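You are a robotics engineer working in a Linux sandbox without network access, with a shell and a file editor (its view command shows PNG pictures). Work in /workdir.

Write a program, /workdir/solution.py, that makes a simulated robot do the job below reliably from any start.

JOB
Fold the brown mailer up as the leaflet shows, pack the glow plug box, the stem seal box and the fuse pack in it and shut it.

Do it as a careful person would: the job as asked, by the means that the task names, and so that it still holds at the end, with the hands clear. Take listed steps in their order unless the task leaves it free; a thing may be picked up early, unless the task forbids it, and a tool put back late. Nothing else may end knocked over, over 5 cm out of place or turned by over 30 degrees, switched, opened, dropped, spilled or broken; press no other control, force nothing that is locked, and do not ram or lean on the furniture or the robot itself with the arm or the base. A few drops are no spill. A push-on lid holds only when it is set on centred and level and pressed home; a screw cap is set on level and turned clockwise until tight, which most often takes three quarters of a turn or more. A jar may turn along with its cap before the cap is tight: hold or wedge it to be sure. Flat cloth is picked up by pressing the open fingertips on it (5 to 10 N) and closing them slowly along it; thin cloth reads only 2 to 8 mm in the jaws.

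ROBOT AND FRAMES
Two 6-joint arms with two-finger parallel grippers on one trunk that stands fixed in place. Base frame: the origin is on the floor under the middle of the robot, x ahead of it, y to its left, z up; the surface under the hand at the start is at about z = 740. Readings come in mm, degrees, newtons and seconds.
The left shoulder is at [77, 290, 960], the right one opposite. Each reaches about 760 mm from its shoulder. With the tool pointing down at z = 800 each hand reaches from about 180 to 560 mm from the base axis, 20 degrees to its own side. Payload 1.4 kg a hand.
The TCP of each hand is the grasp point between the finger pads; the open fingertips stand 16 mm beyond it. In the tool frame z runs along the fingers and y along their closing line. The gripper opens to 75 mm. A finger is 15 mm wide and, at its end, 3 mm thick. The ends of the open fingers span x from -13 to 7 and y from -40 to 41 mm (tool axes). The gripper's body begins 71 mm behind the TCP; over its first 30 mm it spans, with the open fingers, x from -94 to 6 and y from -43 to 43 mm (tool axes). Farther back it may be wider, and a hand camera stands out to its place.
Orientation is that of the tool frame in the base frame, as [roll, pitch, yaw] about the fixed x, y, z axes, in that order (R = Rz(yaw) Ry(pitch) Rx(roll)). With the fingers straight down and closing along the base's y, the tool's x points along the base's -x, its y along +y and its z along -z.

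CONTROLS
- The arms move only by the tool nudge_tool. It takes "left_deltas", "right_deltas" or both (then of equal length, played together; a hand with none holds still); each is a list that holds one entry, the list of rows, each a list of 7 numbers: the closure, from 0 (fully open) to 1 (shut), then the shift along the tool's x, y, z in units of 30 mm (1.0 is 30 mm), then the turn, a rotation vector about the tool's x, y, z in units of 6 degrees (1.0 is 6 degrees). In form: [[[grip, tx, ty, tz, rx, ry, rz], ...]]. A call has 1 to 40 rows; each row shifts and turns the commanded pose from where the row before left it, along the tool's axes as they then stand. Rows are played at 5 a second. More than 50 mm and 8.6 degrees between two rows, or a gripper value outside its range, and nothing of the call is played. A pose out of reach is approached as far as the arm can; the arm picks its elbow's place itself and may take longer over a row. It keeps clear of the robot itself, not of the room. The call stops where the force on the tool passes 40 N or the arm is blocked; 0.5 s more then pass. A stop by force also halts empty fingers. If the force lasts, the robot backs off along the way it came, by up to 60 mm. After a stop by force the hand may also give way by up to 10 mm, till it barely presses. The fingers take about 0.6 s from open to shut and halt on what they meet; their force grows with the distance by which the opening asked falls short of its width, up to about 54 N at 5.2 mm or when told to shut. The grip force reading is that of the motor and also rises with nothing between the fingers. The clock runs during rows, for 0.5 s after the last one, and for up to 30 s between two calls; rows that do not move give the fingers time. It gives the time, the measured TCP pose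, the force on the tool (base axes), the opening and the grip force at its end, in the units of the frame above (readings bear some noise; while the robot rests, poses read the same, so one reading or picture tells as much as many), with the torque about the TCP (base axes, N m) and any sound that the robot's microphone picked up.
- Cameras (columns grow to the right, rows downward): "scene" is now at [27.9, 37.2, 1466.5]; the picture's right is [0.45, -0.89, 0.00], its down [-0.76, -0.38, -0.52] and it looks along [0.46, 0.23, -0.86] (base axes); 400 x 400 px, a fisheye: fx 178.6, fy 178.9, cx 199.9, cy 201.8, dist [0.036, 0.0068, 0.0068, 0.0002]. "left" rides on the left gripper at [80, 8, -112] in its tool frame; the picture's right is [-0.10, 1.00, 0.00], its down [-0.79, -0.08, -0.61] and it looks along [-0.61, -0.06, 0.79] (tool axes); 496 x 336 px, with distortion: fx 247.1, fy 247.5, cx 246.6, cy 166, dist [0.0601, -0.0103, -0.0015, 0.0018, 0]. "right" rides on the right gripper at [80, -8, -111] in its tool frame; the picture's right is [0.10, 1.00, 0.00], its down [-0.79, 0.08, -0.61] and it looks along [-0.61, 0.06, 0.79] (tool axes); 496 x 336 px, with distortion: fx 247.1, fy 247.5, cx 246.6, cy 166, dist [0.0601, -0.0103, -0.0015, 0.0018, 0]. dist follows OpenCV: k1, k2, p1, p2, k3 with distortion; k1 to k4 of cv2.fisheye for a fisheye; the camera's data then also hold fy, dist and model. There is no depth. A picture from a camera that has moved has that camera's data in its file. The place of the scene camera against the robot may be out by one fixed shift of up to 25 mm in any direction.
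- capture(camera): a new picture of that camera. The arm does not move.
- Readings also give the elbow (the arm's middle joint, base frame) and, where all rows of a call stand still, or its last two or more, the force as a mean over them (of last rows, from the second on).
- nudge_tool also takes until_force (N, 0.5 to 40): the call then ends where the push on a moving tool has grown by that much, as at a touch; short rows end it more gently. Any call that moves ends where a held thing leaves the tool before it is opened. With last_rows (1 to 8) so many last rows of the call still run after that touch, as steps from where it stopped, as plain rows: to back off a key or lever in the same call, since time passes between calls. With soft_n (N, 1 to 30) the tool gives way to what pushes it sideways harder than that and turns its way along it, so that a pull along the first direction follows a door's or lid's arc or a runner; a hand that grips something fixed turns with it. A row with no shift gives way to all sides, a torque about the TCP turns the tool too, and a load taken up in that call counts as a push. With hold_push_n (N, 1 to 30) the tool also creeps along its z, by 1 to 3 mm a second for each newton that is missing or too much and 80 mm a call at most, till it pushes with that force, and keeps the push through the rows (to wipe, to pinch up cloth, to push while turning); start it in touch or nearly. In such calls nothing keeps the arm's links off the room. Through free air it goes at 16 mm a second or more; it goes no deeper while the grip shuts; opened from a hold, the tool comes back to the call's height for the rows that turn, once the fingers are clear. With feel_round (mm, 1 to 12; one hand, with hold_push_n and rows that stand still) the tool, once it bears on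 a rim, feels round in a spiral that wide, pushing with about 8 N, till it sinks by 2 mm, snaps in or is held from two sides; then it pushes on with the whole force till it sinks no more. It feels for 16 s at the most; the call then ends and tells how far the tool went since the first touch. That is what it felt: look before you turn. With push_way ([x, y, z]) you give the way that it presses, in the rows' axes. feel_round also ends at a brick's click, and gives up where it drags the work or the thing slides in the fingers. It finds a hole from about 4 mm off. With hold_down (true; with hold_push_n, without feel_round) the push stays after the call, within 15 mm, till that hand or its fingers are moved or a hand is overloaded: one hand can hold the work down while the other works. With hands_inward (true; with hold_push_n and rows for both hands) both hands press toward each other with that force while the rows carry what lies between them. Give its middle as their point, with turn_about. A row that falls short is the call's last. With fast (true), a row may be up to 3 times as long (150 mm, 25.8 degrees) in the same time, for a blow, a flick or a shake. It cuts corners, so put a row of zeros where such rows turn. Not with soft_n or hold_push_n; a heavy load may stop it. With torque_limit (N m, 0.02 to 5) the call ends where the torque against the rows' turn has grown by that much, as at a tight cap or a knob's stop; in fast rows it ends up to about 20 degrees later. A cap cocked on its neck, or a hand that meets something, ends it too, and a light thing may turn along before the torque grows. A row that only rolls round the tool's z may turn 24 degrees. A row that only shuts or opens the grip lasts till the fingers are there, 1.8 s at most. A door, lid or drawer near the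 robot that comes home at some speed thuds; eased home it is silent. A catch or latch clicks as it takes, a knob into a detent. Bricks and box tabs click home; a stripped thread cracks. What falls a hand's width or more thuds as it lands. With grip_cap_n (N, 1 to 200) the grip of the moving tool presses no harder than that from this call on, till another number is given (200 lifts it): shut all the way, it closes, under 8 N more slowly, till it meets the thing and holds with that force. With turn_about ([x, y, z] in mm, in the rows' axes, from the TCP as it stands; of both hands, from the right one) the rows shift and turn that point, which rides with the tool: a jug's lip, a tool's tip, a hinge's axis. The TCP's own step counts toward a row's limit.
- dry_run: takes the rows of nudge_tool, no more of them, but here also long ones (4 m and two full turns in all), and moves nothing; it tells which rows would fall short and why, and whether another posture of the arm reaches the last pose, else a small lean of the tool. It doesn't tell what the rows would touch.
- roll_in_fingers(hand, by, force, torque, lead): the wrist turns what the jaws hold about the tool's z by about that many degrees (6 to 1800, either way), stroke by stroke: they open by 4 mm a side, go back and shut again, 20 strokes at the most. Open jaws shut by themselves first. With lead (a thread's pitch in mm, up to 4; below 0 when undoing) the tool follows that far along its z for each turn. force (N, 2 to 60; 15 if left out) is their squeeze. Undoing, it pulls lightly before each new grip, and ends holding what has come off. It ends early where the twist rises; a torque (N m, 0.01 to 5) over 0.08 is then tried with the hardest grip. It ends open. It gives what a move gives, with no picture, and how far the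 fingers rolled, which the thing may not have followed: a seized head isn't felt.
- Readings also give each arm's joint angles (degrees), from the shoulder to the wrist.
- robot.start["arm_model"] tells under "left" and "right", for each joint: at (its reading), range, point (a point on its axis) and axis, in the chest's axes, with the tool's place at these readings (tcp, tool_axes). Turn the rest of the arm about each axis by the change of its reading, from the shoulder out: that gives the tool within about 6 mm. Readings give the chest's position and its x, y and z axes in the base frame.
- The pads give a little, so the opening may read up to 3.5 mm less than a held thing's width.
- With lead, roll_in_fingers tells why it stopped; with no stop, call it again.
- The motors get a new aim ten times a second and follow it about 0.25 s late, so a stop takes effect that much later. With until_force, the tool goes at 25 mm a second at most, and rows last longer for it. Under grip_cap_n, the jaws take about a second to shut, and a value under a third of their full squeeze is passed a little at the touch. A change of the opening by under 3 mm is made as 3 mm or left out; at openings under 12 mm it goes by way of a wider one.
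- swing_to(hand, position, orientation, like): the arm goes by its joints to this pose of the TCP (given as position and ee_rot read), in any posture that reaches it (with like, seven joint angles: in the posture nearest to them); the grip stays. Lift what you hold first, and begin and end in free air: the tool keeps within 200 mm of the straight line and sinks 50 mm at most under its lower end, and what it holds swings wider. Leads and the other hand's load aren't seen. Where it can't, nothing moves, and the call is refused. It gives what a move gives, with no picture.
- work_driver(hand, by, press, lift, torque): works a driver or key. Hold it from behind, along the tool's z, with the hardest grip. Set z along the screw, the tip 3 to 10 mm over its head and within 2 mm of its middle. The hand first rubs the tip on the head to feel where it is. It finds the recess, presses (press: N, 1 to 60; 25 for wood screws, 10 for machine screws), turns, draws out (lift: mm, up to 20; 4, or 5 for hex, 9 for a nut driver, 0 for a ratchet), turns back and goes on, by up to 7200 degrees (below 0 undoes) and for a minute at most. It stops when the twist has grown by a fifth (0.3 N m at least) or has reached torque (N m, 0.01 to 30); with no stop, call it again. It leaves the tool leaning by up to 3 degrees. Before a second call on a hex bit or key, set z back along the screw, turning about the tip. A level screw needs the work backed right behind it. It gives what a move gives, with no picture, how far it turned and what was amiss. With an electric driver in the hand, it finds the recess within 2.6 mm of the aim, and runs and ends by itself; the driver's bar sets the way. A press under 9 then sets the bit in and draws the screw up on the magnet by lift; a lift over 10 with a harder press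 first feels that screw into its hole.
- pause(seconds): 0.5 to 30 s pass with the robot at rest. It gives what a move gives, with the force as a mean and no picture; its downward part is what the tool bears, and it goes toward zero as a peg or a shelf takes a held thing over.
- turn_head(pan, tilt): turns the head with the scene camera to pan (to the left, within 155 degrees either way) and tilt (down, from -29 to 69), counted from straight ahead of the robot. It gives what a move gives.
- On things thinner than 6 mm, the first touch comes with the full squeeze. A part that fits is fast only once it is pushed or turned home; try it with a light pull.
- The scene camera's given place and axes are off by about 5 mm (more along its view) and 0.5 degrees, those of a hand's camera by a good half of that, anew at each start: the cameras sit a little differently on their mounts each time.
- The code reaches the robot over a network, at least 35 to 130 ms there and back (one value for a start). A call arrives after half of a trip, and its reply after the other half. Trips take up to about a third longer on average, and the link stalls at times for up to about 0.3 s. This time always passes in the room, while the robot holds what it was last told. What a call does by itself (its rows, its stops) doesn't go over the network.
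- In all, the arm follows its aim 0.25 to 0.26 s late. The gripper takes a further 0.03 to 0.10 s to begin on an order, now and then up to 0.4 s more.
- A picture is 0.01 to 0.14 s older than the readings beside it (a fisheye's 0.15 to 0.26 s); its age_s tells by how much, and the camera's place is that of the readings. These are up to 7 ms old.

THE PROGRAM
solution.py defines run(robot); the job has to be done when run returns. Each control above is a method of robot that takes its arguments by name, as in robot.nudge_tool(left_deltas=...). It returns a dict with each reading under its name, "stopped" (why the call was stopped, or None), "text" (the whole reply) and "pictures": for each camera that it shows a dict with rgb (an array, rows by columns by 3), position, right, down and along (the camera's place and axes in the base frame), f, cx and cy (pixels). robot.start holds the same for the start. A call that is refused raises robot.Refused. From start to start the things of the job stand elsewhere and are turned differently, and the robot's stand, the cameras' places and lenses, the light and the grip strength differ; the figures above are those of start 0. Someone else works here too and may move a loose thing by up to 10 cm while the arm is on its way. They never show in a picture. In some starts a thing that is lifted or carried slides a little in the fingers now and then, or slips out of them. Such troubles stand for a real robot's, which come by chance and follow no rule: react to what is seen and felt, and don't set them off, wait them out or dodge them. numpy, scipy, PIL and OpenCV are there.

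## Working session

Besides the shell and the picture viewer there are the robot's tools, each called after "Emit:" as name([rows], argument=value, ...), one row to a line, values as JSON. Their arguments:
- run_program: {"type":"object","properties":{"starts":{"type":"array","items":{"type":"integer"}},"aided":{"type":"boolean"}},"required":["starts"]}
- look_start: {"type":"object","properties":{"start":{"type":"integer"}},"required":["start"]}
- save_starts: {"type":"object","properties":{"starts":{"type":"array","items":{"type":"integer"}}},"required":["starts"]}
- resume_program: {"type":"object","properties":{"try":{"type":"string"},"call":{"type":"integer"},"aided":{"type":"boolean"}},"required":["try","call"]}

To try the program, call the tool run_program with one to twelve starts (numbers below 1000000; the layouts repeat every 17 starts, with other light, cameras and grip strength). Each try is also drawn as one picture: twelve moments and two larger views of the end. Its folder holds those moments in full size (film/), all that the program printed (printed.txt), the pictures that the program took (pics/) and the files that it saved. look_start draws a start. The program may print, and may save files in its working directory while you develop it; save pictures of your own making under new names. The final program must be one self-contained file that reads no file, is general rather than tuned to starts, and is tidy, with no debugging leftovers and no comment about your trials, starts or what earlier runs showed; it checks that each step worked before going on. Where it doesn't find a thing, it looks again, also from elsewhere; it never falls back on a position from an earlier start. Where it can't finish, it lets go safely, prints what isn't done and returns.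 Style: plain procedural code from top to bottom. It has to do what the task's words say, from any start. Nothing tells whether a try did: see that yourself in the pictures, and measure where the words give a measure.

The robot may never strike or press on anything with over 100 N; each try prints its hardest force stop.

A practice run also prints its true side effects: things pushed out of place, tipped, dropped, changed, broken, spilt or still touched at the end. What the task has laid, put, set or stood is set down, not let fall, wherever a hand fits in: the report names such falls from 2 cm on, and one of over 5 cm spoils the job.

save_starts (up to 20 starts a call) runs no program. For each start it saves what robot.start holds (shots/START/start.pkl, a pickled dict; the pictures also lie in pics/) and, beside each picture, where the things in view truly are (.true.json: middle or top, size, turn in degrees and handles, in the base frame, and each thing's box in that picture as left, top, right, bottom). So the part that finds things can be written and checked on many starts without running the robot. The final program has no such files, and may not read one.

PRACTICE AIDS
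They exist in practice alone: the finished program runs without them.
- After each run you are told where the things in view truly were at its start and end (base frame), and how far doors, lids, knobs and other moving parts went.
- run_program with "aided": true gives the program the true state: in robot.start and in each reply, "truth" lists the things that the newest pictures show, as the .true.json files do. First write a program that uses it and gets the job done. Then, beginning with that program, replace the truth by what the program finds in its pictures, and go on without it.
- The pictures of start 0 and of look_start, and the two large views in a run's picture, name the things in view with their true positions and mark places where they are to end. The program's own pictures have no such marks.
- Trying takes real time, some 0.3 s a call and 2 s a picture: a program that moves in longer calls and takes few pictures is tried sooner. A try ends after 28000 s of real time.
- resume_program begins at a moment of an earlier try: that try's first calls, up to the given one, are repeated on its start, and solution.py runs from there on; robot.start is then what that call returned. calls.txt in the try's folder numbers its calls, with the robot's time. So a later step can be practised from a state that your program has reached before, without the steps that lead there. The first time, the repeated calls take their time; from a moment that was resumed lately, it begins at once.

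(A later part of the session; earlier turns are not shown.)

```bash
cd /workdir; cat src/10_base.py; cat src/70_lid.py
```

```text
"""Fold a roll-end mailer, pack three small cartons into it and shut it.

Lengths are in mm, angles in degrees, forces in newtons. The box frame has its origin on the
table under the middle of the mailer's bottom, X to the right, Y toward the lid and Z up.
A side is +1 (right) or -1 (left); it names a hand as well as a half of the mailer.
"""
import re
from functools import lru_cache

import cv2
import numpy as np
from scipy.ndimage import minimum_filter
from scipy.spatial import cKDTree

TABLE = 740.0
HANDS = {-1: "left", 1: "right"}
X, Y, Z = np.eye(3)
TIP = 16.0 * Z
HAND_CORNERS = np.array([(88, 0, -118), (-94, 43, -60), (-94, -43, -60), (6, 43, -60), (6, -43, -60), (-44, 0, -150)])
JOINTS = [0, 1, 3, 4, 5, 6]
STIFFNESS = np.array([380.0, 400.0, 400.0, 15.0, 14.0, 10.0])
SAG = np.array([0.0, -0.25, 0.45, 1.3, 0.1, 1.4])
HOME_POSTURE = np.array([0.0, 30.0, 85.0, 65.0, 90.0, 0.0])
EASY_POSTURE = np.array([10.0, 20.0, 90.0, 50.0, 90.0, 0.0])

# What is known so far: readings, commands, the calibration, the mailer's place and its folds.
now = {}


class GiveUp(Exception):
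    """A step cannot be finished."""


# ---------------------------------------------------------------- geometry

def vec(*values):
    return np.array(values, float)


def unit(v):
    return np.asarray(v, float) / np.linalg.norm(v)


def sin(degrees):
    return np.sin(np.radians(degrees))


def cos(degrees):
    return np.cos(np.radians(degrees))


def rot(turn):
    """Rotation matrix of a rotation vector in degrees."""
    return cv2.Rodrigues(np.radians(np.asarray(turn, float)))[0]


def turn_of(matrix):
    """Rotation vector of a rotation matrix, in degrees."""
    return np.degrees(cv2.Rodrigues(np.ascontiguousarray(matrix))[0].ravel())


def aim(pointing, slant):
    """Tool axes from where the fingers point and where their slanted side faces."""
    z = unit(pointing)
    y = unit(np.cross(slant, z))
    return np.column_stack([np.cross(y, z), y, z])


def box_frame():
    x, y, yaw = now["box"]
    return vec(x, y, TABLE), rot(yaw * Z)


def to_box(point):
    origin, axes = box_frame()
    return (point - origin) @ axes


# ---------------------------------------------------------------- the arms

def arm_chain(side, angles):
    """TCP, tool axes, joint axes and joint points of an arm at these joint angles."""
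    model = now["arm_model"][HANDS[side]]
    turned, shift, axes, points = np.eye(3), now["chest"], [], []
    for angle, j in zip(angles, JOINTS):
        axis, point = unit(model["axis"][j]), vec(*model["point"][j])
        axes.append(turned @ axis)
        points.append(turned @ point + shift)
        step = rot(axis * (angle - model["at"][j]))
        shift, turned = turned @ (point - step @ point) + shift, turned @ step
    tool = turned @ np.array(model["tool_axes"]).T
    return turned @ model["tcp"] + shift, tool, np.array(axes), np.array(points)


def arm_angles(side, place, tool, angles=EASY_POSTURE):
    """Joint angles that bring the TCP to a pose."""
    for _ in range(60):
        tcp, axes_now, axes, points = arm_chain(side, angles)
        miss = np.r_[place - tcp, 200 * np.radians(turn_of(tool @ axes_now.T))]
        if np.linalg.norm(miss) < 0.5:
            break
        slope = np.vstack([np.cross(axes, tcp - points).T, 200 * axes.T])
        step = np.linalg.solve(slope.T @ slope + 25 * np.eye(6), slope.T @ miss)
        angles = angles + np.degrees(step) * min(1, 0.4 / np.abs(step).max())
        angles[2] = max(angles[2], 8)
    return angles


def arm_errors(side, calibration):
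    """An arm's share of the calibration: joint offsets, camera mount, and the TCP's error in the home posture."""
    return np.split(calibration[:15] if side < 0 else calibration[15:30], [6, 12])


@lru_cache
def home_slopes(side):
    """How far a degree of each joint moves the TCP in the home posture."""
    tcp, _, axes, points = arm_chain(side, HOME_POSTURE)
    return np.radians(np.cross(axes, tcp - points))


def arm_shift(side, angles, calibration):
    """The rigid motion (turn, shift) from where the hand is read to where it truly is."""
    offsets, _, shift = arm_errors(side, calibration)
    tcp, tool, axes, points = arm_chain(side, angles)
    lever = np.cross(axes, points - tcp - tool @ vec(-20, 0, -110))[:, 2] / 300
    turned, shift = np.eye(3), shift - offsets @ home_slopes(side)
    for axis, point, error in zip(axes, points, offsets + SAG * lever):
        step = rot(axis * error)
        shift, turned = turned @ (point - step @ point) + shift, turned @ step
    return turned, shift


def read_pose(side, reading):
    """TCP, tool axes and joint angles as a reading gives them."""
    hand = HANDS[side]
    roll, pitch, yaw = reading[hand + "_ee_rot"]
    tool = rot(yaw * Z) @ rot(pitch * Y) @ rot(roll * X)
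    return vec(*reading[hand + "_position"]), tool, vec(*reading[hand + "_joint angles"])[JOINTS]


def tip_of(side, offset=(0, 0, 0)):
    """Where the middle of the fingertips (or a point beside it) now is, in the box frame."""
    tcp, tool, angles = read_pose(side, now["reading"])
    turned, shift = arm_shift(side, angles, now["calibration"])
    return to_box(turned @ (tcp + tool @ (TIP + offset)) + shift)


def opening_of(side):
    return now["reading"][HANDS[side] + "_opening"]


def has_card(side):
    return 1 < opening_of(side) < 9


def command_for(side, tip, tool, push, angles):
    """The command that truly brings the fingertips to a pose and lets them push with a force."""
    wanted = tip - tool @ TIP
    place, axes_read = wanted, tool
    for _ in range(2):
        angles = arm_angles(side, place, axes_read, angles)
        turned, shift = arm_shift(side, angles, now["calibration"])
        place, axes_read = (wanted - shift) @ turned, turned.T @ tool
    _, _, axes, points = arm_chain(side, angles)
    give = np.cross(axes, tip - points) @ push / 1000 / STIFFNESS
    return place + give @ np.cross(axes, place - points), rot(np.degrees(give @ axes)) @ axes_read, angles


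def take_stock(side):
    """Go on from where a hand is, as at the start or after a call that ended early."""
    tcp, tool, angles = read_pose(side, now["reading"])
    turned, shift = arm_shift(side, angles, now["calibration"])
    opening = now["goal"][side][2] if side in now["goal"] else opening_of(side)
    now["command"][side] = tcp, tool, angles
    now["goal"][side] = turned @ (tcp + tool @ TIP) + shift, turned @ tool, opening, np.zeros(3)


def pose(tip, tool, opening, push=(0, 0, 0)):
    """A waypoint from fingertip place, tool axes, opening and push, all in the box frame."""
    origin, axes = box_frame()
    return origin + axes @ vec(*tip), axes @ tool, opening, axes @ vec(*push)


def shifted(side, by, opening=None):
    """The hand's last waypoint, shifted along the box's axes and without a push."""
    tip, tool, last_opening, _ = now["goal"][side]
    return tip + box_frame()[1] @ vec(*by), tool, last_opening if opening is None else opening, np.zeros(3)


def beside(waypoint, by):
    """A waypoint shifted along the box's axes."""
    return waypoint[0] + box_frame()[1] @ vec(*by), *waypoint[1:]


def lag_of(side):
    """How far the fingertips have stayed behind their last waypoint, along the box's axes."""
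    return to_box(now["goal"][side][0]) - tip_of(side)


def between(a, b, share):
    tool = a[1] @ rot(share * turn_of(a[1].T @ b[1]))
    return a[0] + share * (b[0] - a[0]), tool, b[2], a[3] + share * (b[3] - a[3])


def fine_steps(paths, step, turn):
    """Cut the hands' ways through their waypoints into short steps, as many for each hand."""
    paths = {side: [now["goal"][side]] + (path if isinstance(path, list) else [path])
             for side, path in paths.items()}
    goals = {side: [] for side in paths}
    for leg in range(1, max(map(len, paths.values()))):
        ends = {side: (path[min(leg, len(path)) - 1], path[min(leg, len(path) - 1)]) for side, path in paths.items()}
        count = max(max(np.linalg.norm(b[0] - a[0]) / step, np.linalg.norm(turn_of(a[1].T @ b[1])) / turn,
                        np.linalg.norm(b[3] - a[3]) / 6, 1) for a, b in ends.values())
        count = int(np.ceil(count - 1e-6))
        for side, (a, b) in ends.items():
            goals[side] += [between(a, b, (i + 1) / count) for i in range(count)]
    return goals


def rows_for(goals):
    """Each hand's rows for these steps, and for each row the number of its step."""
    rows, steps = {side: [] for side in goals}, []
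    for number, batch in enumerate(zip(*goals.values())):
        starts = {side: now["command"][side] for side in goals}
        for side, goal in zip(goals, batch):
            now["goal"][side] = goal
            now["command"][side] = command_for(side, goal[0], goal[1], goal[3], starts[side][2])
        spans = {side: (now["command"][side][0] - start[0], turn_of(start[1].T @ now["command"][side][1]))
                 for side, start in starts.items()}
        parts = int(max(max(np.linalg.norm(s) / 48, np.linalg.norm(t) / 8.4) for s, t in spans.values())) + 1
        steps += [number] * parts
        for side, (shift, turning) in spans.items():
            grip = float(np.clip(1 - now["goal"][side][2] / 75, 0, 1))
            for part in range(parts):
                axes = starts[side][1] @ rot(turning * part / parts)
                rows[side].append([grip, *(shift @ axes / parts / 30).tolist(), *(turning / parts / 6).tolist()])
    return rows, steps


def move(paths, step=30.0, turn=7.0, rest=0, **options):
    """Play waypoints for one hand or both, in step with each other. Tells whether all was played."""
    goals = fine_steps(paths, step, turn)
    rows, steps = rows_for(goals)
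    steps += steps[-1:] * rest
    for own in rows.values():
        own += [[own[-1][0]] + [0.0] * 6] * rest
    for first in range(0, len(steps), 40):
        deltas = {HANDS[side] + "_deltas": [own[first:first + 40]] for side, own in rows.items()}
        reading = now["reading"] = now["robot"].nudge_tool(**deltas, **options)
        now["clicks"] += reading["text"].count("click")
        if not reading["stopped"] and "short by" not in reading["text"]:
            continue
        report(paths, True)  #dev
        idle = {side: now["goal"][side] for side in HANDS if side not in paths}
        for side in HANDS if reading["stopped"] else paths:
            take_stock(side)
        let_slip = re.search(r"in row (\d+).*left the tool", reading["text"])
        if let_slip:
            reached = steps[first + int(let_slip[1]) - 1]
            return move({**idle, **{side: own[reached:] for side, own in goals.items()}}, step, turn, rest, **options)
        assert not DEV.get("strict", 0)  #dev
        if any(goal[3].any() for goal in idle.values()):
            move(idle)
        return False
    report(paths)  #dev
    return True


def travel(goals):
    """Take hands through free air by turning all joints evenly, which keeps the joints off their ends."""
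    paths = {}
    for side, (tip, tool, opening, push) in goals.items():
        stations = np.linspace(now["command"][side][2], arm_angles(side, tip - tool @ TIP, tool), 6)[1:-1]
        poses = [arm_chain(side, angles)[:2] for angles in stations]
        paths[side] = [(tcp + axes @ TIP, axes, opening, push) for tcp, axes in poses] + [goals[side]]
    return move(paths, step=45, rest=1)


def push_of(side):
    """The force with which a hand pushes, in the box frame."""
    return -vec(*now["reading"][HANDS[side] + "_contact_force"]) @ box_frame()[1]


def bear_down(side, force, depth=25.0):
    """Lower a hand till it presses down with a force. Tells whether it came to press within a depth."""
    while force + push_of(side)[2] > 2:
        drop = min((force + push_of(side)[2]) / 4, 3)
        depth -= drop
        if depth < 0:
            return False
        move({side: shifted(side, -drop * Z)}, rest=1)
    return True


def set_jaws(side, opening, rest=3, **options):
    move({side: (*now["goal"][side][:2], opening, now["goal"][side][3])}, rest=rest, **options)


def joint_room(side, waypoint):
    """How many degrees all joints keep from their ends at a waypoint; below zero if it is out of reach."""
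    tcp, tool, angles = command_for(side, *waypoint[:2], np.zeros(3), EASY_POSTURE)
    low, high = np.array(now["arm_model"][HANDS[side]]["range"])[JOINTS].T
    x, y, z = (tcp + HAND_CORNERS @ tool.T).T
    at_trunk = np.any((x < 190) & (np.abs(y) < 470) & (z < 880))
    too_far = np.linalg.norm(arm_chain(side, angles)[0] - tcp) > 2
    return min(*(angles - low), *(high - angles), angles[2] - 15) - 80 * (at_trunk or too_far)


def wait(seconds):
    now["reading"] = now["robot"].pause(seconds=seconds)


# ---------------------------------------------------------------- wings, tuck flap and lid

def edge_tool(side, panel):
    """Tool axes that shut across the lid or the tuck flap and reach it from one side and from its free end."""
    axes = panel_frames(now["folds"])[panel][0]
    return aim(axes @ (-side * cos(34), -sin(34), 0), axes @ -Y)


def edge_grip(side, panel, across, opening, clear=0.0):
    """A waypoint with the fingers astride the lid or the tuck flap, so far from its middle line."""
    tool = edge_tool(side, panel)
    point = on_panel(panel, (side * across, 214 if panel == "lid" else 294, 2), now["folds"])
    return pose(point - clear * tool[:, 2], tool, opening)


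def pinch_edge(side, panel, across):
    """Pinch the lid, from over a flat wing, or the tuck flap. Tells whether the card is in the fingers."""
    travel({side: edge_grip(side, panel, 185, 66, 20)})
    move({side: [edge_grip(side, panel, 120, 66, 15), edge_grip(side, panel, across, 66)]}, step=15, rest=1)
    set_jaws(side, 0, 4)
    return has_card(side)


def leave_edge(side, panel, opening):
    set_jaws(side, opening)
    move({side: [edge_grip(side, panel, 120, opening, 15), edge_grip(side, panel, 185, opening, 20)]}, step=15)


def hold_lid(side, panel, across):
    """Hold the upright lid, and with it the mailer, by its own edge or by the tuck flap's."""
    for _ in range(3):
        if pinch_edge(side, panel, across):
            now["folds"]["lid"] = 7
            move({side: edge_grip(side, panel, across, 0)}, step=5, rest=1)
            return
        note("RETRY lid")  #dev
        leave_edge(side, panel, 66)
        measure([take_view(0), view_from_side(side)], {"lid": 3}, (8, 8, 3))
    raise GiveUp("the lid could not be held")


def wing_pusher(side, angle):
    """A waypoint with the front finger against the outside of a wing that stands at this angle."""
    axes, shift = panel_frames({**now["folds"], ("wing", side): angle})["wing", side]
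    tool = rot(-side * np.interp(angle, (0, 100), (9, 0)) * Z) @ edge_tool(side, "lid")
    force = np.interp(angle, (-20, 10, 90, 130), (0, 4, 4, 2))
    return finger(axes @ (side * 134, 214, -3) + shift, -Y, tool, 70, force * axes[:, 2])


def fold_wing(side):
    """Sweep a wing round and pinch it flat for a moment only, after which it springs back to square."""
    for _ in range(3):
        start = wing_pusher(side, -36)
        travel({side: beside(start, (side * 90, 0, 40))})
        move({side: start}, step=20)
        move({side: [wing_pusher(side, angle) for angle in np.linspace(-10, 130, 10)]}, step=6, rest=1)
        move({side: [edge_grip(side, "lid", 63, opening) for opening in (60, 46, 32, 20)]})
        set_jaws(side, 0)
        folded = 4 < opening_of(side) < 10
        leave_edge(side, "lid", 60)
        if folded:
            now["folds"]["wing", side] = 92
            return
        note("RETRY wing")  #dev
    raise GiveUp("a wing of the lid could not be folded")


def crease_tuck_flap(side):
    """Bend the pinched tuck flap forward and let it go, so that it stays half bent."""
    def bent(*stations):
        path = []
        for now["folds"]["lid"], now["folds"]["tuck"] in stations:
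            path.append(edge_grip(side, "tuck", 50, 0)[:3] + (-3 * Z,))
        return path

    move({side: bent(*np.linspace((7, 0), (2, 86), 8))}, step=8, turn=5)
    wait(5)
    move({side: bent(*np.linspace((2, 86), (4, 48), 4))}, step=8, turn=5)
    leave_edge(side, "tuck", 30)
    withdraw(side, (side * 30, 0, 0))


def fold_lid_flaps():
    """Fold both wings and the tuck flap, each hand in turn holding the lid for the other."""
    now["folds"].update(back=90, lid=0)
    look_closely({"lid": 3})
    now["folds"]["lid"] += 2
    hold_lid(1, "lid", 77)
    fold_wing(-1)
    hold_lid(-1, "tuck", 50)
    leave_edge(1, "lid", 50)
    fold_wing(1)
    withdraw(1, (30, 0, 0))
    crease_tuck_flap(-1)


def tuck_pusher(lid, tuck, force=0.0, clear=0.0):
    """A waypoint with the right hand's shut fingers against the outside of the tuck flap."""
    axes, shift = panel_frames({**now["folds"], "lid": lid, "tuck": tuck})["tuck"]
    forward = np.interp(lid + tuck, (70, 160), (15, 48))
    return pose(axes @ (5, 299, -4 - clear) + shift, aim((-0.5, sin(forward), -cos(forward)), -X), 0, force * axes[:, 2])


def back_stop(force=0.0, clear=0.0):
    """A waypoint with the left hand's shut fingers against the outside of the back wall."""
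    return pose((0, 68 + clear, 42), aim((cos(12), -sin(12), -1), X), 0, -force * Y)


def lid_presser(lid, clear=0.0):
    """A waypoint with the right hand's shut fingers on top of the lid, near its front edge."""
    point = on_panel("lid", (15, 232, -3 - clear), {**now["folds"], "lid": lid})
    return pose(point, aim((-0.5, sin(15), -cos(15)), -X), 0)


def tuck_in():
    """With a finger on the tuck flap, bring the lid down and steer the flap inside the front wall."""
    lid, tuck = now["folds"]["lid"], now["folds"]["tuck"]
    above = tuck_pusher(lid, tuck, clear=25)
    travel({1: beside(above, (110, 0, 10))})
    move({1: [above, tuck_pusher(lid, tuck, clear=5)]}, step=15)
    move({1: [tuck_pusher(*station, 1) for station in np.linspace((lid, tuck), (48, tuck + 6), 6)]}, step=6, rest=1)
    travel({-1: beside(back_stop(), (-170, 0, 25))})
    move({-1: [beside(back_stop(clear=18), (-120, 0, 10)), back_stop(clear=18), back_stop(clear=3)]}, step=15, rest=1)
    stations = [*np.linspace((48, tuck + 6, 1.5), (50, 120, 4), 7), (54, 120, 4), (58, 119, 4), (63, 116, 3.5), (68, 112, 3)]
    for lid, tuck, force in stations:
        move({1: tuck_pusher(lid, tuck, force), -1: back_stop(force * -cos(lid + tuck))}, step=4, rest=1)
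    now["folds"].update(lid=68, tuck=104)
    move({1: [tuck_pusher(68, 100), tuck_pusher(66, 92, clear=12)], -1: back_stop(clear=15)}, step=4)
    move({1: [shifted(1, 65 * Z), lid_presser(66, 15)], -1: [shifted(-1, (-120, 0, 10)), shifted(-1, (-170, -15, 25))]}, step=12)
    travel({-1: parked(-1)})


def press_lid():
    move({1: [lid_presser(lid) for lid in range(66, 91, 4)]}, step=4, rest=1)
    bear_down(1, 12, 12)
    set_jaws(1, 0)
    move({1: shifted(1, 40 * Z)}, step=5, rest=2)
    now["folds"].update(lid=90, tuck=90)
    move({1: shifted(1, (80, 0, 30))}, step=20)
    look_closely({})
    for side in HANDS:  #dev
        travel({side: pose((side * 20, -10, 130), leaning(side, 0, -side * X - 0.3 * Y), 75)}); take_view(side); note("peek", parts()); travel({side: parked(side)})  #dev
```

```bash
cd /workdir; cat src/50_sides.py src/60_pack.py src/devhead.py dev/full.py
```

```text
# ---------------------------------------------------------------- ears and side walls

NEAR_PLACE, FAR_PLACE = vec(375, 0, -90), vec(414, 8, -93)


def front_grip(side, angle, along, lean, clear=0.0):
    """Fingertip place and tool axes for pinching the front wall's top edge on one side of its middle."""
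    axes, shift = panel_frames({"front": angle})["front"]
    tool = aim(axes @ (-side * sin(lean), cos(lean), 0), -side * X)
    return axes @ (side * along, -114, 1.5) + shift - clear * tool[:, 2], tool


def view_from_side(side):
    """A picture of the mailer from a hand that stands beside it."""
    travel({side: pose((side * 235, 0, 130), leaning(side, 8, -side * X + 0.15 * -Y), 75)})
    return take_view(side)


def look_closely(doubts):
    """Measure the mailer's place, and the folds in doubts, from the head and from both sides."""
    views = [locate({})] + [view_from_side(side) for side in HANDS]
    measure(views, doubts, (8, 8, 3), (18, 12, 8, 5, 4, 3))
    return views


def release_front(side):
    move({side: backed_off(side, 0, 46)}, rest=3)
    move({side: backed_off(side, 50)}, step=15)
    withdraw(side, (side * 60, 0, 60))
    now["folds"]["front"] = 88 if ("inner", 1) in now["folds"] else FRONT_AT_REST


def hold_front(side, place, along=70, lean=28):
    """Pinch the front wall, set it upright and slide the mailer to a place. That grip holds the whole mailer."""
    for off in (0, -12, 10):
        angle = now["folds"]["front"] + off
        tip, tool = front_grip(side, angle, along, lean, 45)
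        travel({side: pose(tip + vec(side * 80, 0, 70), tool, 50)})
        move({side: [pose(tip, tool, 50), pose(*front_grip(side, angle, along, lean), 50)]}, step=12, rest=1)
        set_jaws(side, 0, 4)
        if has_card(side):
            now["box"], now["folds"]["front"] = place.copy(), 88
            move({side: pose(*front_grip(side, 90, along, lean), 0)}, step=8, turn=3, rest=2)
            measure([take_view(0)], {"back": 5}, (6, 6, 2), (12, 8, 5, 4, 3))
            return
        note("RETRY hold")  #dev
        release_front(side)
        locate({"back": 5})
    raise GiveUp("the front wall could not be held")


def ear_pusher(side, wall, angle, wall_angle):
    """A waypoint with the shut fingers against the outside of an ear that stands at this angle."""
    way = 1 if wall == "back" else -1
    tip = on_panel((wall + " ear", side), (side * 145, way * 91.5, -4.5), {wall: wall_angle, (wall + " ear", side): angle})
    if wall == "front":
        return pose(tip, leaning(side, 36, -side * X), 0)
    swing = np.interp(angle, (20, 90, 150), (4, 30, 46))
    tail = cos(swing) * side * X - sin(swing) * Y
    return pose(tip, aim(-sin(47) * tail - cos(47) * Z, cos(swing) * Y + sin(swing) * side * X), 0)


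def fold_ear(side, wall):
    """Sweep an ear inward, far enough that it springs back to square."""
    upright = now["folds"][wall]
    start = ear_pusher(side, wall, -24 if wall == "front" else -34, upright)
    travel({side: beside(start, (side * 110, -10, 70))})
    move({side: [beside(start, (side * 45, 0, 10)), start]}, step=20)
    move({side: [ear_pusher(side, wall, angle, upright) for angle in range(-10, 100, 12)]}, step=6, rest=1)
    yielded = upright if wall == "front" else upright - 8
    move({side: [ear_pusher(side, wall, angle, yielded) for angle in range(114, 175, 12)]}, step=6, rest=3)
    move({side: [ear_pusher(side, wall, angle, upright) for angle in range(150, 50, -15)]}, step=10)
    now["folds"][wall + " ear", side] = 84
    move({side: shifted(side, (side * 80, 0, 50))}, step=20)
    view_from_side(side)  #dev
    travel({side: parked(side)})


def side_tool(side, lean):
    """Tool axes that shut across a side wall, lean out to that side, and keep clear of the lid."""
    axes = rot(-side * lean * -Y) @ rot(22 * X)
    return aim(axes @ -Z, axes @ Y)


def inner_wall_point(side, outer, curl, depth=44):
    """A point on the outside of the inner side wall, when the side is raised and curled so far."""
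    return on_panel(("inner", side), (side * (183 + depth), -8, 0),
                    {("outer", side): outer, ("top", side): curl / 2, ("inner", side): curl / 2})


def scoop_side(side):
    """Tilt the mailer by the held front wall and get a finger under the side that hangs free."""
    low, held = side_tool(side, 58), now["goal"][-side]
    tilted = held[0] + 15 * Z, rot(box_frame()[1] @ (-5 * side * Y)) @ held[1], *held[2:]
    travel({side: pose((side * 290, -8, 90), low, 0)})
    move({side: pose((side * 275, -8, 16), low, 0), -side: tilted}, step=20, rest=2)
    move({side: pose((side * 225, -8, 16), low, 0)}, step=12)
    move({side: pose(inner_wall_point(side, 15, 10), low, 0), -side: held}, step=8)


def raise_side(side):
    """Bend a side up to the ears, so that it stays half raised."""
    path = [pose(inner_wall_point(side, outer, 10), side_tool(side, lean), 0)
            for outer, lean in [(30, 58), (45, 56), (60, 54), (75, 52), (90, 52)]]
    move({side: path + path[-2::-1]}, step=10)
    now["folds"]["outer", side] = 45
    move({side: shifted(side, (side * 50, 0, 0))}, step=20)
    withdraw(side, (side * 20, 0, 70))


def ear_clamp(side, back, height=0.0, push=(0, 0, 0), roll=0.0):
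    """A waypoint with the open fingers' slanted sides across the top edges of both ears of a side."""
    tool = rot(-roll * X) @ aim((-side * cos(40), 0, -sin(40)), -Z)
    edge = on_panel(("back ear", side), (side * 123, 130.7, 1.5), {"back": back, ("back ear", side): 88})
    return pose(edge - rot(-roll * X) @ (40 * Y) + height * Z + tool @ (18, 0, 18), tool, 75, push)


def clamp_ears(side):
    """Draw the back wall upright by its ear and keep both walls so by pressing on their ears."""
    back = now["folds"]["back"]
    above = ear_clamp(side, back, 30, roll=4)
    travel({side: beside(above, (side * 90, -20, 50))})
    move({side: [above, ear_clamp(side, back, 8, roll=4)]}, step=15, rest=1)
    move({side: ear_clamp(side, back, 0, (0, -6, -11), 4)}, step=3, rest=1)
    move({side: [ear_clamp(side, angle, 0, (0, -4, -12), 4) for angle in np.linspace(back, 94, 6)]}, step=4, rest=1)
    wanted, angle = tip_of(side)[1] + 11, 87
    for _ in range(5):
        move({side: ear_clamp(side, angle, 0, -12 * Z, 4)}, step=3, rest=1)
        short = wanted - tip_of(side)[1]
        if short < 1:
            break
        angle -= short / 1.5
    move({side: ear_clamp(side, angle, 0, -12 * Z)}, step=3, rest=1)
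    now["folds"]["back"] = 88


def cupped(side, curl, height, push):
    """A waypoint with one fingertip on the curled inner wall and the other against the outer wall."""
    inner, outer = inner_wall_point(side, 90, curl, 42), vec(side * 104.5, -8, height)
    span = inner - outer
    lean = np.degrees(np.arctan2(span[2], abs(span[0])))
    return pose((inner + outer) / 2, side_tool(side, lean), np.linalg.norm(span), -side * push * X)


def roll_side(side):
    """With a finger under a side, raise it, roll its inner half over the ears and press the tabs home."""
    path = [finger(inner_wall_point(side, outer, curl), -side * X, side_tool(side, lean), opening)
            for outer, curl, lean, opening in [(25, 17, 58, 0), (40, 24, 58, 0), (55, 30, 55, 0), (70, 30, 52, 15),
                                               (85, 30, 52, 35), (90, 45, 52, 55)]]
    move({side: path}, step=8, rest=1)
    path = [cupped(side, curl, height, 2) for curl, height in
            [(60, 55), (75, 52), (90, 50), (105, 47), (120, 43), (135, 38), (150, 33)]]
    move({side: path}, step=4, rest=1)
    now["folds"].update({"front": 88, ("outer", side): 90, ("top", side): 90, ("inner", side): 90})


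def pinch_under_palm(side, force, opening):
    """With the fingers astride a side, bear on its top and pinch it once."""
    bear_down(side, force)
    set_jaws(side, opening, 4)
    set_jaws(side, 15, 2)


def seat_tabs(side):
    """Squeeze a rolled side flat, bear on its top with the palm and pinch it till its tabs click home."""
    level, palm, middle, heard = side_tool(side, -2), rot(35 * X) @ aim(-Z, Y), side * 99.7, now["clicks"]
    move({side: [pose((side * 86, -8, 26), level, 36), pose((side * 85, -8, 12), level, 39)]}, step=4, rest=1)
    move({side: [pose((side * (105 - opening / 2), -8, 12), level, opening) for opening in (33, 27, 21, 15)]}, step=2)
    move({side: pose((middle, -8, 12), level, 0)}, step=3, rest=4)
    now["box"][:2] += box_frame()[1][:2, 0] * (tip_of(side)[0] - middle)
    move({side: pose((middle, -8, 12), level, 22)}, rest=2)
    move({side: [pose((middle, -4, 24), level, 22), pose((middle, 18, 28), palm, 22), pose((middle, 18, 18), palm, 15)]},
         step=6, turn=4, rest=1)
    for force, opening in [(force, opening) for force in (9, 13, 9, 17) for opening in (8, 9, 6, 0)]:
        pinch_under_palm(side, force, opening)
        if now["clicks"] > heard:
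            break
    for _ in range(2):
        pinch_under_palm(side, 18, 0)
    move({side: pose((middle, 18, 24), palm, 30)}, step=5, rest=1)
    move({side: backed_off(side, 75)}, step=15)
    withdraw(side, (side * 80, 0, 30))
    return now["clicks"] > heard


def fold_ears(side):
    hold_front(-side, NEAR_PLACE)
    fold_ear(side, "front")
    measure([take_view(0)], {"back": 10})
    fold_ear(side, "back")


def fold_sides():
    fold_ears(-1)
    release_front(1)
    locate({"back": 10})
    fold_ears(1)
    scoop_side(1)
    raise_side(1)
    release_front(-1)
    locate({"back": 10, ("outer", 1): 10})
    need("ears", Lfe=(75, 105), Lbe=(75, 105), Rfe=(75, 105), Rbe=(75, 105))  #dev
def fold_sides2():  #dev
    hold_front(1, NEAR_PLACE, 50, 15)
    clamp_ears(-1)
    release_front(1)
    low = side_tool(1, 58)
    travel({1: pose((290, -8, 90), low, 0)})
    move({1: [pose((280, -8, 28), low, 0), pose((225, -8, 28), low, 0)]}, step=15)
    roll_side(1)
    seat_tabs(1)
    move({-1: shifted(-1, (-12, -8, 24))}, step=10)
    withdraw(-1, (-80, -15, 40))
    locate({"back": 5})
    need("first side", Ri=(85, 95), Ro=(87, 93))  #dev
def fold_sides3():  #dev
    hold_front(1, FAR_PLACE, 58, 22)
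    scoop_side(-1)
    roll_side(-1)
    seat_tabs(-1)
    release_front(1)
    locate({"back": 5})


# ---------------------------------------------------------------- packing

def berth_of(name, side):
    """A carton's place in the mailer, turned so that the wrist stays on its own side."""
    x, y, turn = BERTHS[name][0]
    origin, axes = box_frame()
    return vec(*(origin + axes @ (x, y, 0))[:2], now["box"][2] + (turn or 90 + 90 * side))


def pack(name):
    _, level, tilt, lean = BERTHS[name]
    for _ in range(5):
        place, grip = where_is(name), (tilt, 0)
        side = hand_for(place)
        berth = berth_of(name, side)
        outside = berth + box_frame()[1] @ (side * 240, -15, 0)
        done = pick_up(side, name, handier_way(side, place, grip), grip)
        if done:
            way, grip = turning_way(side, outside, grip, 45), (tilt, -side * lean)
            way += [at_carton(stop, grip, 108, 0) for stop in (outside, berth)]
            done = set_down(side, name, berth, grip, level, way)
            move({side: at_carton(outside, grip, 130, 75)}, step=25)
        travel({side: parked(side)})
        locate({})
        if done:
            return
    raise GiveUp(f"the {name} could not be put in")
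import pickle as _pk, glob as _gl, sys as _sys
np.set_printoptions(precision=1, suppress=True, linewidth=220)
DEV = {"log": None, "views": [], "marks": {}, "truth": {}}
SHORT = {"front wall": "F", "back wall": "B", "lid": "lid", "tuck flap": "tuck"}
for _s in ("left", "right"):
    for _k, _v in {"front ear": "fe", "back ear": "be", "outer wall": "o", "wall top": "t", "inner wall": "i", "lid wing": "w"}.items():
        SHORT[_s + " " + _k] = _s[0].upper() + _v
def note(*a):
    if DEV["log"] is None: DEV["log"] = open("log.txt", "w")
    print(*a, file=DEV["log"], flush=True)
def truth(name, r=None):
    return next((t for t in (r or now["reading"]).get("truth", []) if t["name"] == name), None)
def parts(r=None, changed=False):
    r = r or now["reading"]; m = truth("brown mailer", r); d = {}
    if m: d["box"] = f"({m['centre'][0]:.0f},{m['centre'][1]:.0f},{m['yaw']:.0f}" + (f" z{m['centre'][2]-741:.0f} t{m['tilt']}" if m["tilt"] or m["centre"][2] > 742 else "") + ")"
    d.update({SHORT[t['name'][13:]] + "=": f"{t['now']:.0f}".replace("-0", "0") for t in sorted(r.get("truth", []), key=lambda t: t["name"]) if "now" in t})
    old = DEV.setdefault("old", {})
    out = " ".join(k + v for k, v in d.items() if (v != old.get(k, "0") if changed else v != "0"))
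    old.update(d)
    return out
def report(paths, bad=False):
    r = now["reading"]; f = _sys._getframe(2)
    name = f.f_code.co_name
    extra = [l.replace("the held thing left the tool; the commanded pose is now the measured one", "LEFT")[:150] for l in r["text"].split("\n") if not l.startswith(("stops so far", "t:", "left_", "right_", "chest", "head", "left joints", "right joints"))]
    if name in DEV.get("quiet", ("travel", "withdraw", "bear_down")) and not extra: return
    if name in ("set_jaws", "travel"): name = f.f_back.f_code.co_name
    s = f"{r['t']:.0f} {name[:10]} "
    for side in paths:
        h = HANDS[side]
        s += f"{h[0]}{tip_of(side).round()} e{(tip_of(side) - to_box(now['goal'][side][0])).round()} F{-(r[h + '_contact_force'] @ box_frame()[1]).round()} o{r[h + '_opening']:.0f} "
    note(s, parts(changed=True), *(["!!"] if extra and "heard" not in extra[0] else []), *extra)
    if (truth("brown mailer") or {"tilt": 0})["tilt"] > 25: note("!!! FAILED tipped"); raise GiveUp("tipped")
def keep_view(view, reply):
    DEV["views"].append(dict(view, truth=reply.get("truth"), now={k: _pk.loads(_pk.dumps(v)) for k, v in now.items() if k not in ("robot", "reading")}))
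    _pk.dump(DEV["views"][-1], open(f"view{len(DEV['views']) - 1:03d}.pkl", "wb"))
def _key(r): return (r["t"], *r["left_position"], *r["right_position"])
def mark(name):
    wait(0.5); now["mark"] = name
    DEV["marks"][_key(now["reading"])] = _pk.dumps({k: v for k, v in now.items() if k not in ("robot", "reading")})
    _pk.dump(DEV["marks"], open("marks.pkl", "wb"))
    parts(changed=True); note("=== MARK", name, "t", now["reading"]["t"], " ".join(k + v for k, v in DEV["old"].items() if k == "box" or abs(float(v)) > 3).replace("box(", "("), "own", now["box"].round())
def resumed(robot):
    k = np.array(_key(robot.start))
    M = [(np.abs(np.array(m) - k).sum(), -i, f, m, d) for i, f in enumerate(sorted(_gl.glob("/workdir/runs/*/marks.pkl"))) for m, d in _pk.load(open(f, "rb")).items()]
    best = min(M, key=lambda m: m[:2])
    note("resumed", best[2][14:], round(best[0], 1))
    now["clicks"] = 0
    now.update(_pk.loads(best[4]))
    now["robot"], now["reading"] = robot, robot.start
    return now.get("mark")
def need(name, **ranges):
    take_view(0); mark(name); parts(changed=True)
    seen = [SHORT[t['name'][13:]] for t in now["reading"].get("truth", []) if "now" in t]
    for k, (lo, hi) in ranges.items():
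        v = DEV.get("old", {}).get(k + "=")
        if v is not None and k in seen and not lo <= float(v) <= hi:
            note("!!! FAILED", name, k, v); raise GiveUp(name)
STAGES=[("placed",lambda:(survey(),slide_mailer(make_room()),survey()),{}),
 ("back",fold_back_wall,dict(B=(60,100))),("front",fold_front_wall,dict(F=(60,100))),
 ("ears",fold_sides,None),("first side",fold_sides2,None),("sides",fold_sides3,dict(Li=(85,95),Lo=(87,93))),
 ("packed",lambda:[pack(n) for n in BERTHS],{}),("wings",lambda:fold_wings(-1),{}),("shut",lambda:(tuck_in(-1),press_lid(-1)),dict(lid=(86,95)))]
def run(robot):
  try:
    if robot.start["t"]>1: todo=STAGES[[s[0] for s in STAGES].index(resumed(robot))+1:]
    else: begin(robot);todo=STAGES
    for name,do,ranges in todo:
        do()
        if ranges is not None: need(name,**ranges)
        if name==STOP: break
  except GiveUp as e: note("!!! GAVE UP",e);take_view(0)
```

```bash
cd /workdir; cat src/30_steps.py src/35_carry.py src/37_room.py
```

```text
# ---------------------------------------------------------------- getting ready

WORKPLACE = vec(356, 0, -103)


def in_room(tip, tool, opening):
    """A waypoint given in the robot's base frame."""
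    return vec(*tip), tool, opening, np.zeros(3)


def parked(side):
    return in_room((230, 480 * side * -1, 960), aim(-Z, (1, -0.6 * side, 0)), 75)


def turn_head(pan=0, tilt=60):
    now["reading"] = now["robot"].turn_head(pan=pan, tilt=tilt)


def look_around():
    """Views of the table, one after the other: from the head, from the head turned aside, from the hands."""
    yield take_view(0)
    for pan, tilt in [(0, 66), (30, 56), (-30, 56)]:
        turn_head(pan, tilt)
        view = take_view(0)
        turn_head()
        yield view
    for side in HANDS:
        for tip, lean in [((350, -side * 380, 930), -0.12), ((480, -side * 340, 940), 0.15)]:
            travel({side: in_room(tip, aim((lean, 0, -1), X), 75)})
            view = take_view(side)
            travel({side: parked(side)})
            yield view


def search(find, what):
    for view in look_around():
        found = find(view)
        if found is not None:
            return found
    raise GiveUp(f"the {what} is not to be seen")


def begin(robot):
    now.update(robot=robot, reading=robot.start, arm_model=robot.start["arm_model"],
               chest=vec(*robot.start["chest position"]), calibration=FIRST_GUESS, doubt=FIRST_DOUBT,
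               box=WORKPLACE.copy(), folds={}, goal={}, command={}, clicks=0)
    for side in HANDS:
        take_stock(side)
    turn_head()
    move({side: parked(side) for side in HANDS}, step=45, rest=2)
    now["box"] = search(find_blank, "flat mailer")


def survey_views(side):
    """Pictures of the blank from one hand in many postures."""
    views, flip = [], vec(1, -side, 1)
    for tip, pointing, slant in [
        ((330, 220, 120), (0, 0, -1), (1, -0.8, 0)),
        ((480, 190, 80), (0, 0, -1), (0, -1, 0)),
        ((540, 150, 130), (0.4, -0.6, -0.6), (-0.3, -1, 0)),
        ((430, 170, 100), (0, -0.7, -0.7), (1, 0, 0)),
        ((330, 130, 100), (0.3, -0.7, -0.6), (1, 0.3, 0)),
        ((300, 100, 70), (0, 0, -1), (1, 0, 0)),
        ((350, 20, 90), (0, -0.2, -1), (0.3, -1, 0)),
        ((430, 20, 70), (0.4, -0.1, -1), (1, 0, 0)),
    ]:
        move({side: in_room(flip * tip + TABLE * Z, aim(flip * pointing, flip * slant), 75)}, step=40, rest=2)
        views.append(take_view(side))
    move({side: parked(side)}, step=45)
    return views


def survey():
    """Calibrate arms and cameras on the flat blank, which has to lie still meanwhile."""
    for _ in range(3):
        views = [locate({})]
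        first = now["box"].copy()
        for side in HANDS:
            views += survey_views(side)
        locate({})
        if np.abs(now["box"] - first).max() < 3:
            return calibrate(views)
    raise GiveUp("the flat mailer does not lie still")


# ---------------------------------------------------------------- carrying cartons

GENTLE = 11.0
# Each carton's place in the box frame (X, Y, turn), the level that it rests on, and the hand's tilt and lean there.
BERTHS = {"stem seal box": ((-26, 0, 90), 3, 30, 0), "fuse pack": ((37, 0, 90), 3, 30, 0),
          "glow plug box": ((6, 7, 0), 20, 15, 14)}


def where_is(name):
    return search(lambda view: find_carton(view, name), name)


def hand_for(place):
    return -1 if place[1] > 0 else 1


def at_carton(place, grip, height, opening, back=0.0):
    """A waypoint with the fingers astride a carton. A grip is a tilt and a lean of the hand."""
    tilt, lean = grip
    heading = rot(place[2] * Z)
    tool = heading @ rot(lean * X) @ rot(-tilt * Y) @ aim(-Z, X)
    return in_room(vec(place[0], place[1], TABLE + height) + heading @ (4 * X) - back * tool[:, 2], tool, opening)


def grip_room(side, place, grip):
    return min(joint_room(side, at_carton(place, grip, height, 0, back)) for height, back in [(5, 0), (15, 70), (110, 40)])


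def handier_way(side, place, grip):
    """A carton's place, counted half a turn round if the hand reaches it more easily so."""
    return max((place, place + 180 * Z), key=lambda way: grip_room(side, way, grip))


def holds(side, name):
    return abs(opening_of(side) - CARTONS[name][1]) < 5


def pick_up(side, name, place, grip):
    """Look at a carton from close by, take it by its long sides and lift it. Tells whether it is held."""
    travel({side: at_carton(place, grip, 110, 75, 40)})
    move({side: at_carton(place, grip, 15, 75, 70)}, step=20, rest=2)
    place, explained, covered = fit_carton(take_view(side), name, place, (-10, 0, 10))
    note("carton", name, place, round(explained, 2), round(covered, 2), (truth(name) or {}).get("centre"), (truth(name) or {}).get("yaw"))  #dev
    if explained > 0.15 and covered > 0.8:
        width, slope = CARTONS[name][1], abs(sin(grip[1]))
        move({side: [at_carton(place, grip, 40, 75, 10), at_carton(place, grip, 15 + 38 * slope, 75)]}, step=12, rest=1)
        bear_down(side, 8, 24)
        level = tip_of(side)[2] - 38 * slope
        if level < 11:
            move({side: at_carton(place, grip, level + 2.5 + width / 2 * slope, width + 10)}, rest=2)
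            set_jaws(side, 0, 6, grip_cap_n=GENTLE)
            move({side: shifted(side, 14 * Z)}, step=7, rest=1)
            note("held", opening_of(side), level)  #dev
            if holds(side, name):
                return True
            move({side: shifted(side, -14 * Z)}, step=7)
            set_jaws(side, 75, grip_cap_n=200)
    move({side: shifted(side, 70 * Z)}, step=20)
    return False


def set_down(side, name, place, grip, level, way):
    """Carry the held carton along waypoints to a place and set it down. Tells whether it was held till then."""
    for waypoint in way:
        if holds(side, name):
            move({side: waypoint}, step=20, turn=6, rest=1)
    held = holds(side, name)
    if held:
        move({side: at_carton(place, grip, level + 18 + 20 * abs(sin(grip[1])), 0)}, step=12, rest=1)
        bear_down(side, 8, 26)
        note("set", tip_of(side), opening_of(side), truth(name))  #dev
    set_jaws(side, CARTONS[name][1] + 10, 4, grip_cap_n=200)
    move({side: at_carton(place, grip, 115, CARTONS[name][1] + 10)}, step=20)
    take_view(side)  #dev
    return held


def turning_way(side, place, grip, height):
    """Waypoints that take the held carton level to a place, turning it the way that the wrist allows."""
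    tip, tool, _, _ = now["goal"][side]
    last_tip, last_tool, _, _ = at_carton(place, grip, height, 0)
    turn = turn_of(last_tool @ tool.T)[2]
    ways = [[in_room((*(tip + share * (last_tip - tip))[:2], last_tip[2]), rot(share * whole * Z) @ tool, 0)
             for share in (0, 0.25, 0.5, 0.75, 1)] for whole in (turn, turn - np.copysign(360, turn))]
    return max(ways, key=lambda way: min(joint_room(side, waypoint) for waypoint in way))


# ---------------------------------------------------------------- making room and placing the blank

# The strips of the table over which the mailer and the hands pass low: least x, greatest x, half width.
BUSY = [(230, 560, 280), (340, 430, 375), (230, 700, 185)]


def bare_table(view, cartons):
    """The cells of the table on which nothing stands but the blank and the cartons."""
    warm, purple, light = (on_table(view, channel) for channel in colours(view["picture"]))
    blank = footprint(BLANK, now["box"])
    known = grown(blank, 20) | grown(np.any([carton_cells(*carton) for carton in cartons.items()], 0), 32)
    ring = grown(known, 30) & ~known & (GROUND[..., 0] > 300)
    tint = np.hypot(warm - np.median(warm[ring]), purple - np.median(purple[ring]))
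    slope = np.hypot(*np.gradient(cv2.GaussianBlur(np.log(light + 1), (0, 0), 1)))
    smooth = grown(grown(known | (slope < 0.035) & (tint < 0.06), -40), 40)
    patches = cv2.connectedComponents(np.uint8(smooth))[1]
    return patches == np.median(patches[blank])


def plan_route(bare):
    """Places and turns that lead the blank to the workplace, clear of what stands on the table."""
    x, y = GROUND[..., 0], GROUND[..., 1]
    blocked = ~bare & ((x > 330) | (np.abs(y) > 400)) | (x < 150)
    coarse, turns = np.s_[84:140:5, 100:251:5], WORKPLACE[2] + np.arange(0, 360, 10)
    places = GROUND[coarse][..., :2]
    aside = np.linalg.norm(places - WORKPLACE[:2], axis=-1)
    tolls = np.dstack([1 + aside / 300 + 3000 * share_under(blocked, BLANK, turn, 20)[coarse] for turn in turns])
    costs = np.full(tolls.shape, np.inf)
    costs[(*np.unravel_index(aside.argmin(), aside.shape), 0)] = 0
    for _ in range(80):
        costs = np.minimum(costs, minimum_filter(costs, 3, mode=["nearest", "nearest", "wrap"]) + tolls)

    def cost(cell):
        inside = 0 <= cell[0] < costs.shape[0] and 0 <= cell[1] < costs.shape[1]
        return costs[cell[0], cell[1], cell[2] % len(turns)] if inside else np.inf

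    cell = np.int32(np.round(np.r_[np.clip((now["box"][:2] - places[0, 0]) / 20, 0, vec(*aside.shape) - 1),
                                   (now["box"][2] - turns[0]) / 10]))
    cells = [cell]
    while cost(cells[-1]) > 0:
        cells.append(min((cells[-1] + way - 1 for way in np.ndindex(3, 3, 3)), key=cost))
    route = np.array(cells) * (20, 20, 10) + (*places[0, 0], turns[0])
    whole_turns = route[-1, 2] - WORKPLACE[2]
    now["box"][2] -= whole_turns
    return route - whole_turns * Z


def free_spots(name, side, cartons, forbidden):
    """Places on a hand's side where a carton has room round it for the fingers, the handiest first."""
    length, width = CARTONS[name][:2]
    others = np.any([carton_cells(*carton) for carton in cartons.items() if carton[0] != name], 0)
    spots = []
    for turn in (0, -30, 30, -60, 60, 90):
        free = share_under(forbidden, [oblong(length, width)], turn, 12) < 0.002
        free &= share_under(others, [oblong(length + 50, 150)], turn) < 0.002
        free &= (-side * GROUND[..., 1] > 0) & (np.abs(GROUND[..., 1]) < 480) & (GROUND[..., 0] > 280)
        spots += [vec(x, y, turn) for x, y, _ in GROUND[::5, ::5][free[::5, ::5]]]
    return sorted(spots, key=lambda spot: np.hypot(spot[0] - 470, 1.5 * (abs(spot[1]) - 380)) + abs(spot[2]))


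def park(name, cartons, forbidden):
    """Carry a carton to a free spot from which it can be packed. Tells whether there was such a spot."""
    place, side = cartons[name], hand_for(cartons[name])
    rooms = {(tilt, lean): grip_room(side, handier_way(side, place, (tilt, lean)), (tilt, lean))
             for tilt in (-12, 0, 15, 30, 45, 55) for lean in (0, -6, 6, -11, 11)}
    grips = sorted((grip for grip in rooms if rooms[grip] > 3),
                   key=lambda grip: abs(grip[1]) / 2 + abs(grip[0] - 25) / 15 - min(rooms[grip], 16))
    spots = free_spots(name, side, cartons, forbidden)[:200]
    for grip in grips[:3]:
        for spot in spots:
            if grip_room(side, spot, grip) > 10 and all(
                    grip_room(side, spot + off, (BERTHS[name][2], 0)) > 10 for off in [(20, -side * 10, 8), (-15, 0, -8)]):
                note("park", name, place, spot, grip, round(rooms[grip]))  #dev
                if pick_up(side, name, handier_way(side, place, grip), grip):
                    set_down(side, name, spot, grip, 0, turning_way(side, spot, grip, 45))
                travel({side: parked(side)})
                return True
    return False


def make_room():
    """Move the cartons that lie in the way or awkward to reach. Returns the blank's route to the workplace."""
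    for _ in range(9):
        cartons = {name: where_is(name) for name in CARTONS}
        bare = bare_table(locate({}), cartons)
        route = plan_route(bare)
        busy = grown(np.any([footprint(BLANK, place) for place in [now["box"], *route]], 0), 12)
        for nearest, farthest, half_width in BUSY:
            busy |= (GROUND[..., 0] > nearest) & (GROUND[..., 0] < farthest) & (np.abs(GROUND[..., 1]) < half_width)
        DEV["plan"] = cartons, bare, route, busy  #dev
        for name, place in sorted(cartons.items(), key=lambda carton: -abs(carton[1][1])):
            side, grip = hand_for(place), (BERTHS[name][2], 0)
            awkward = grip_room(side, handier_way(side, place, grip), grip) < 7
            if (awkward or (busy & carton_cells(name, place)).sum() > 3) and park(name, cartons, busy | ~bare):
                break
        else:
            return route
    raise GiveUp("the cartons could not be moved out of the way")


def drag_spots(middle):
    """For each hand a point in the box frame at which to press on the mailer."""
    if now["folds"]:
        return {side: vec(side * 215, 0, 3) for side in HANDS}
    cells, spots = GROUND[grown(footprint(BLANK, middle), -24)], {}
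    for side in HANDS:
        nearest = cells[np.linalg.norm((cells[:, :2] - (385, 0.7 * middle[1] - side * 125)) * (1, 2), axis=1).argmin()]
        spots[side] = vec(*(nearest - middle)[:2], 3) @ rot(middle[2] * Z)
    return spots


def drag_stroke(target):
    """Press a fingertip of each hand on the mailer and slide it to another place and turn."""
    first = now["box"].copy()
    spots = drag_spots((first + target) / 2)

    def pressed(side, box, height, push):
        tip = vec(box[0], box[1], TABLE + height) + rot(box[2] * Z) @ spots[side]
        pointing = (np.interp(tip[0], (400, 520), (0.1, 0.45)), np.interp(side * tip[1], (-50, 100), (0.15, 0.4)) * side, -1)
        return tip, aim(pointing, X), 0, vec(*push)

    move({side: [pressed(side, first, 60, (0, 0, 0)), pressed(side, first, 10, (0, 0, 0))] for side in HANDS}, step=40)
    stations, heights = [first, first, *np.linspace(first, target, 6)], {side: 0.0 for side in HANDS}
    for a, b in zip(stations, stations[1:]):
        ways = {side: pressed(side, b, 0, Z)[0] - pressed(side, a, 0, Z)[0] for side in HANDS}
        move({side: pressed(side, b, heights[side], 5 * way / (np.linalg.norm(way) + 0.1) - 10 * Z)
              for side, way in ways.items()}, step=8, rest=1)
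        for side in HANDS:
            heights[side] -= np.clip((12 + push_of(side)[2]) / 5, -3, 3)
    move({side: [pressed(side, target, 0, (0, 0, -3)), pressed(side, target, 60, (0, 0, 0)), parked(side)]
          for side in HANDS}, step=40, rest=2)
    now["box"] = target.copy()
    locate({})


def slide_mailer(route):
    """Drag the mailer along places and turns, stroke by stroke, till it is at the last of them."""
    def strokes_to(place):
        miss = place - now["box"]
        return max(np.hypot(*miss[:2]) / 115, abs(miss[2]) / 33, 1e-6)

    for _ in range(16):
        miss = route[-1] - now["box"]
        if np.hypot(*miss[:2]) < 12 and abs(miss[2]) < 3:
            return
        while len(route) > 1 and strokes_to(route[1]) <= max(1, strokes_to(route[0])):
            route = route[1:]
        drag_stroke(now["box"] + (route[0] - now["box"]) / max(1, strokes_to(route[0])))
    raise GiveUp("the mailer could not be slid to where the hands can fold it")
```

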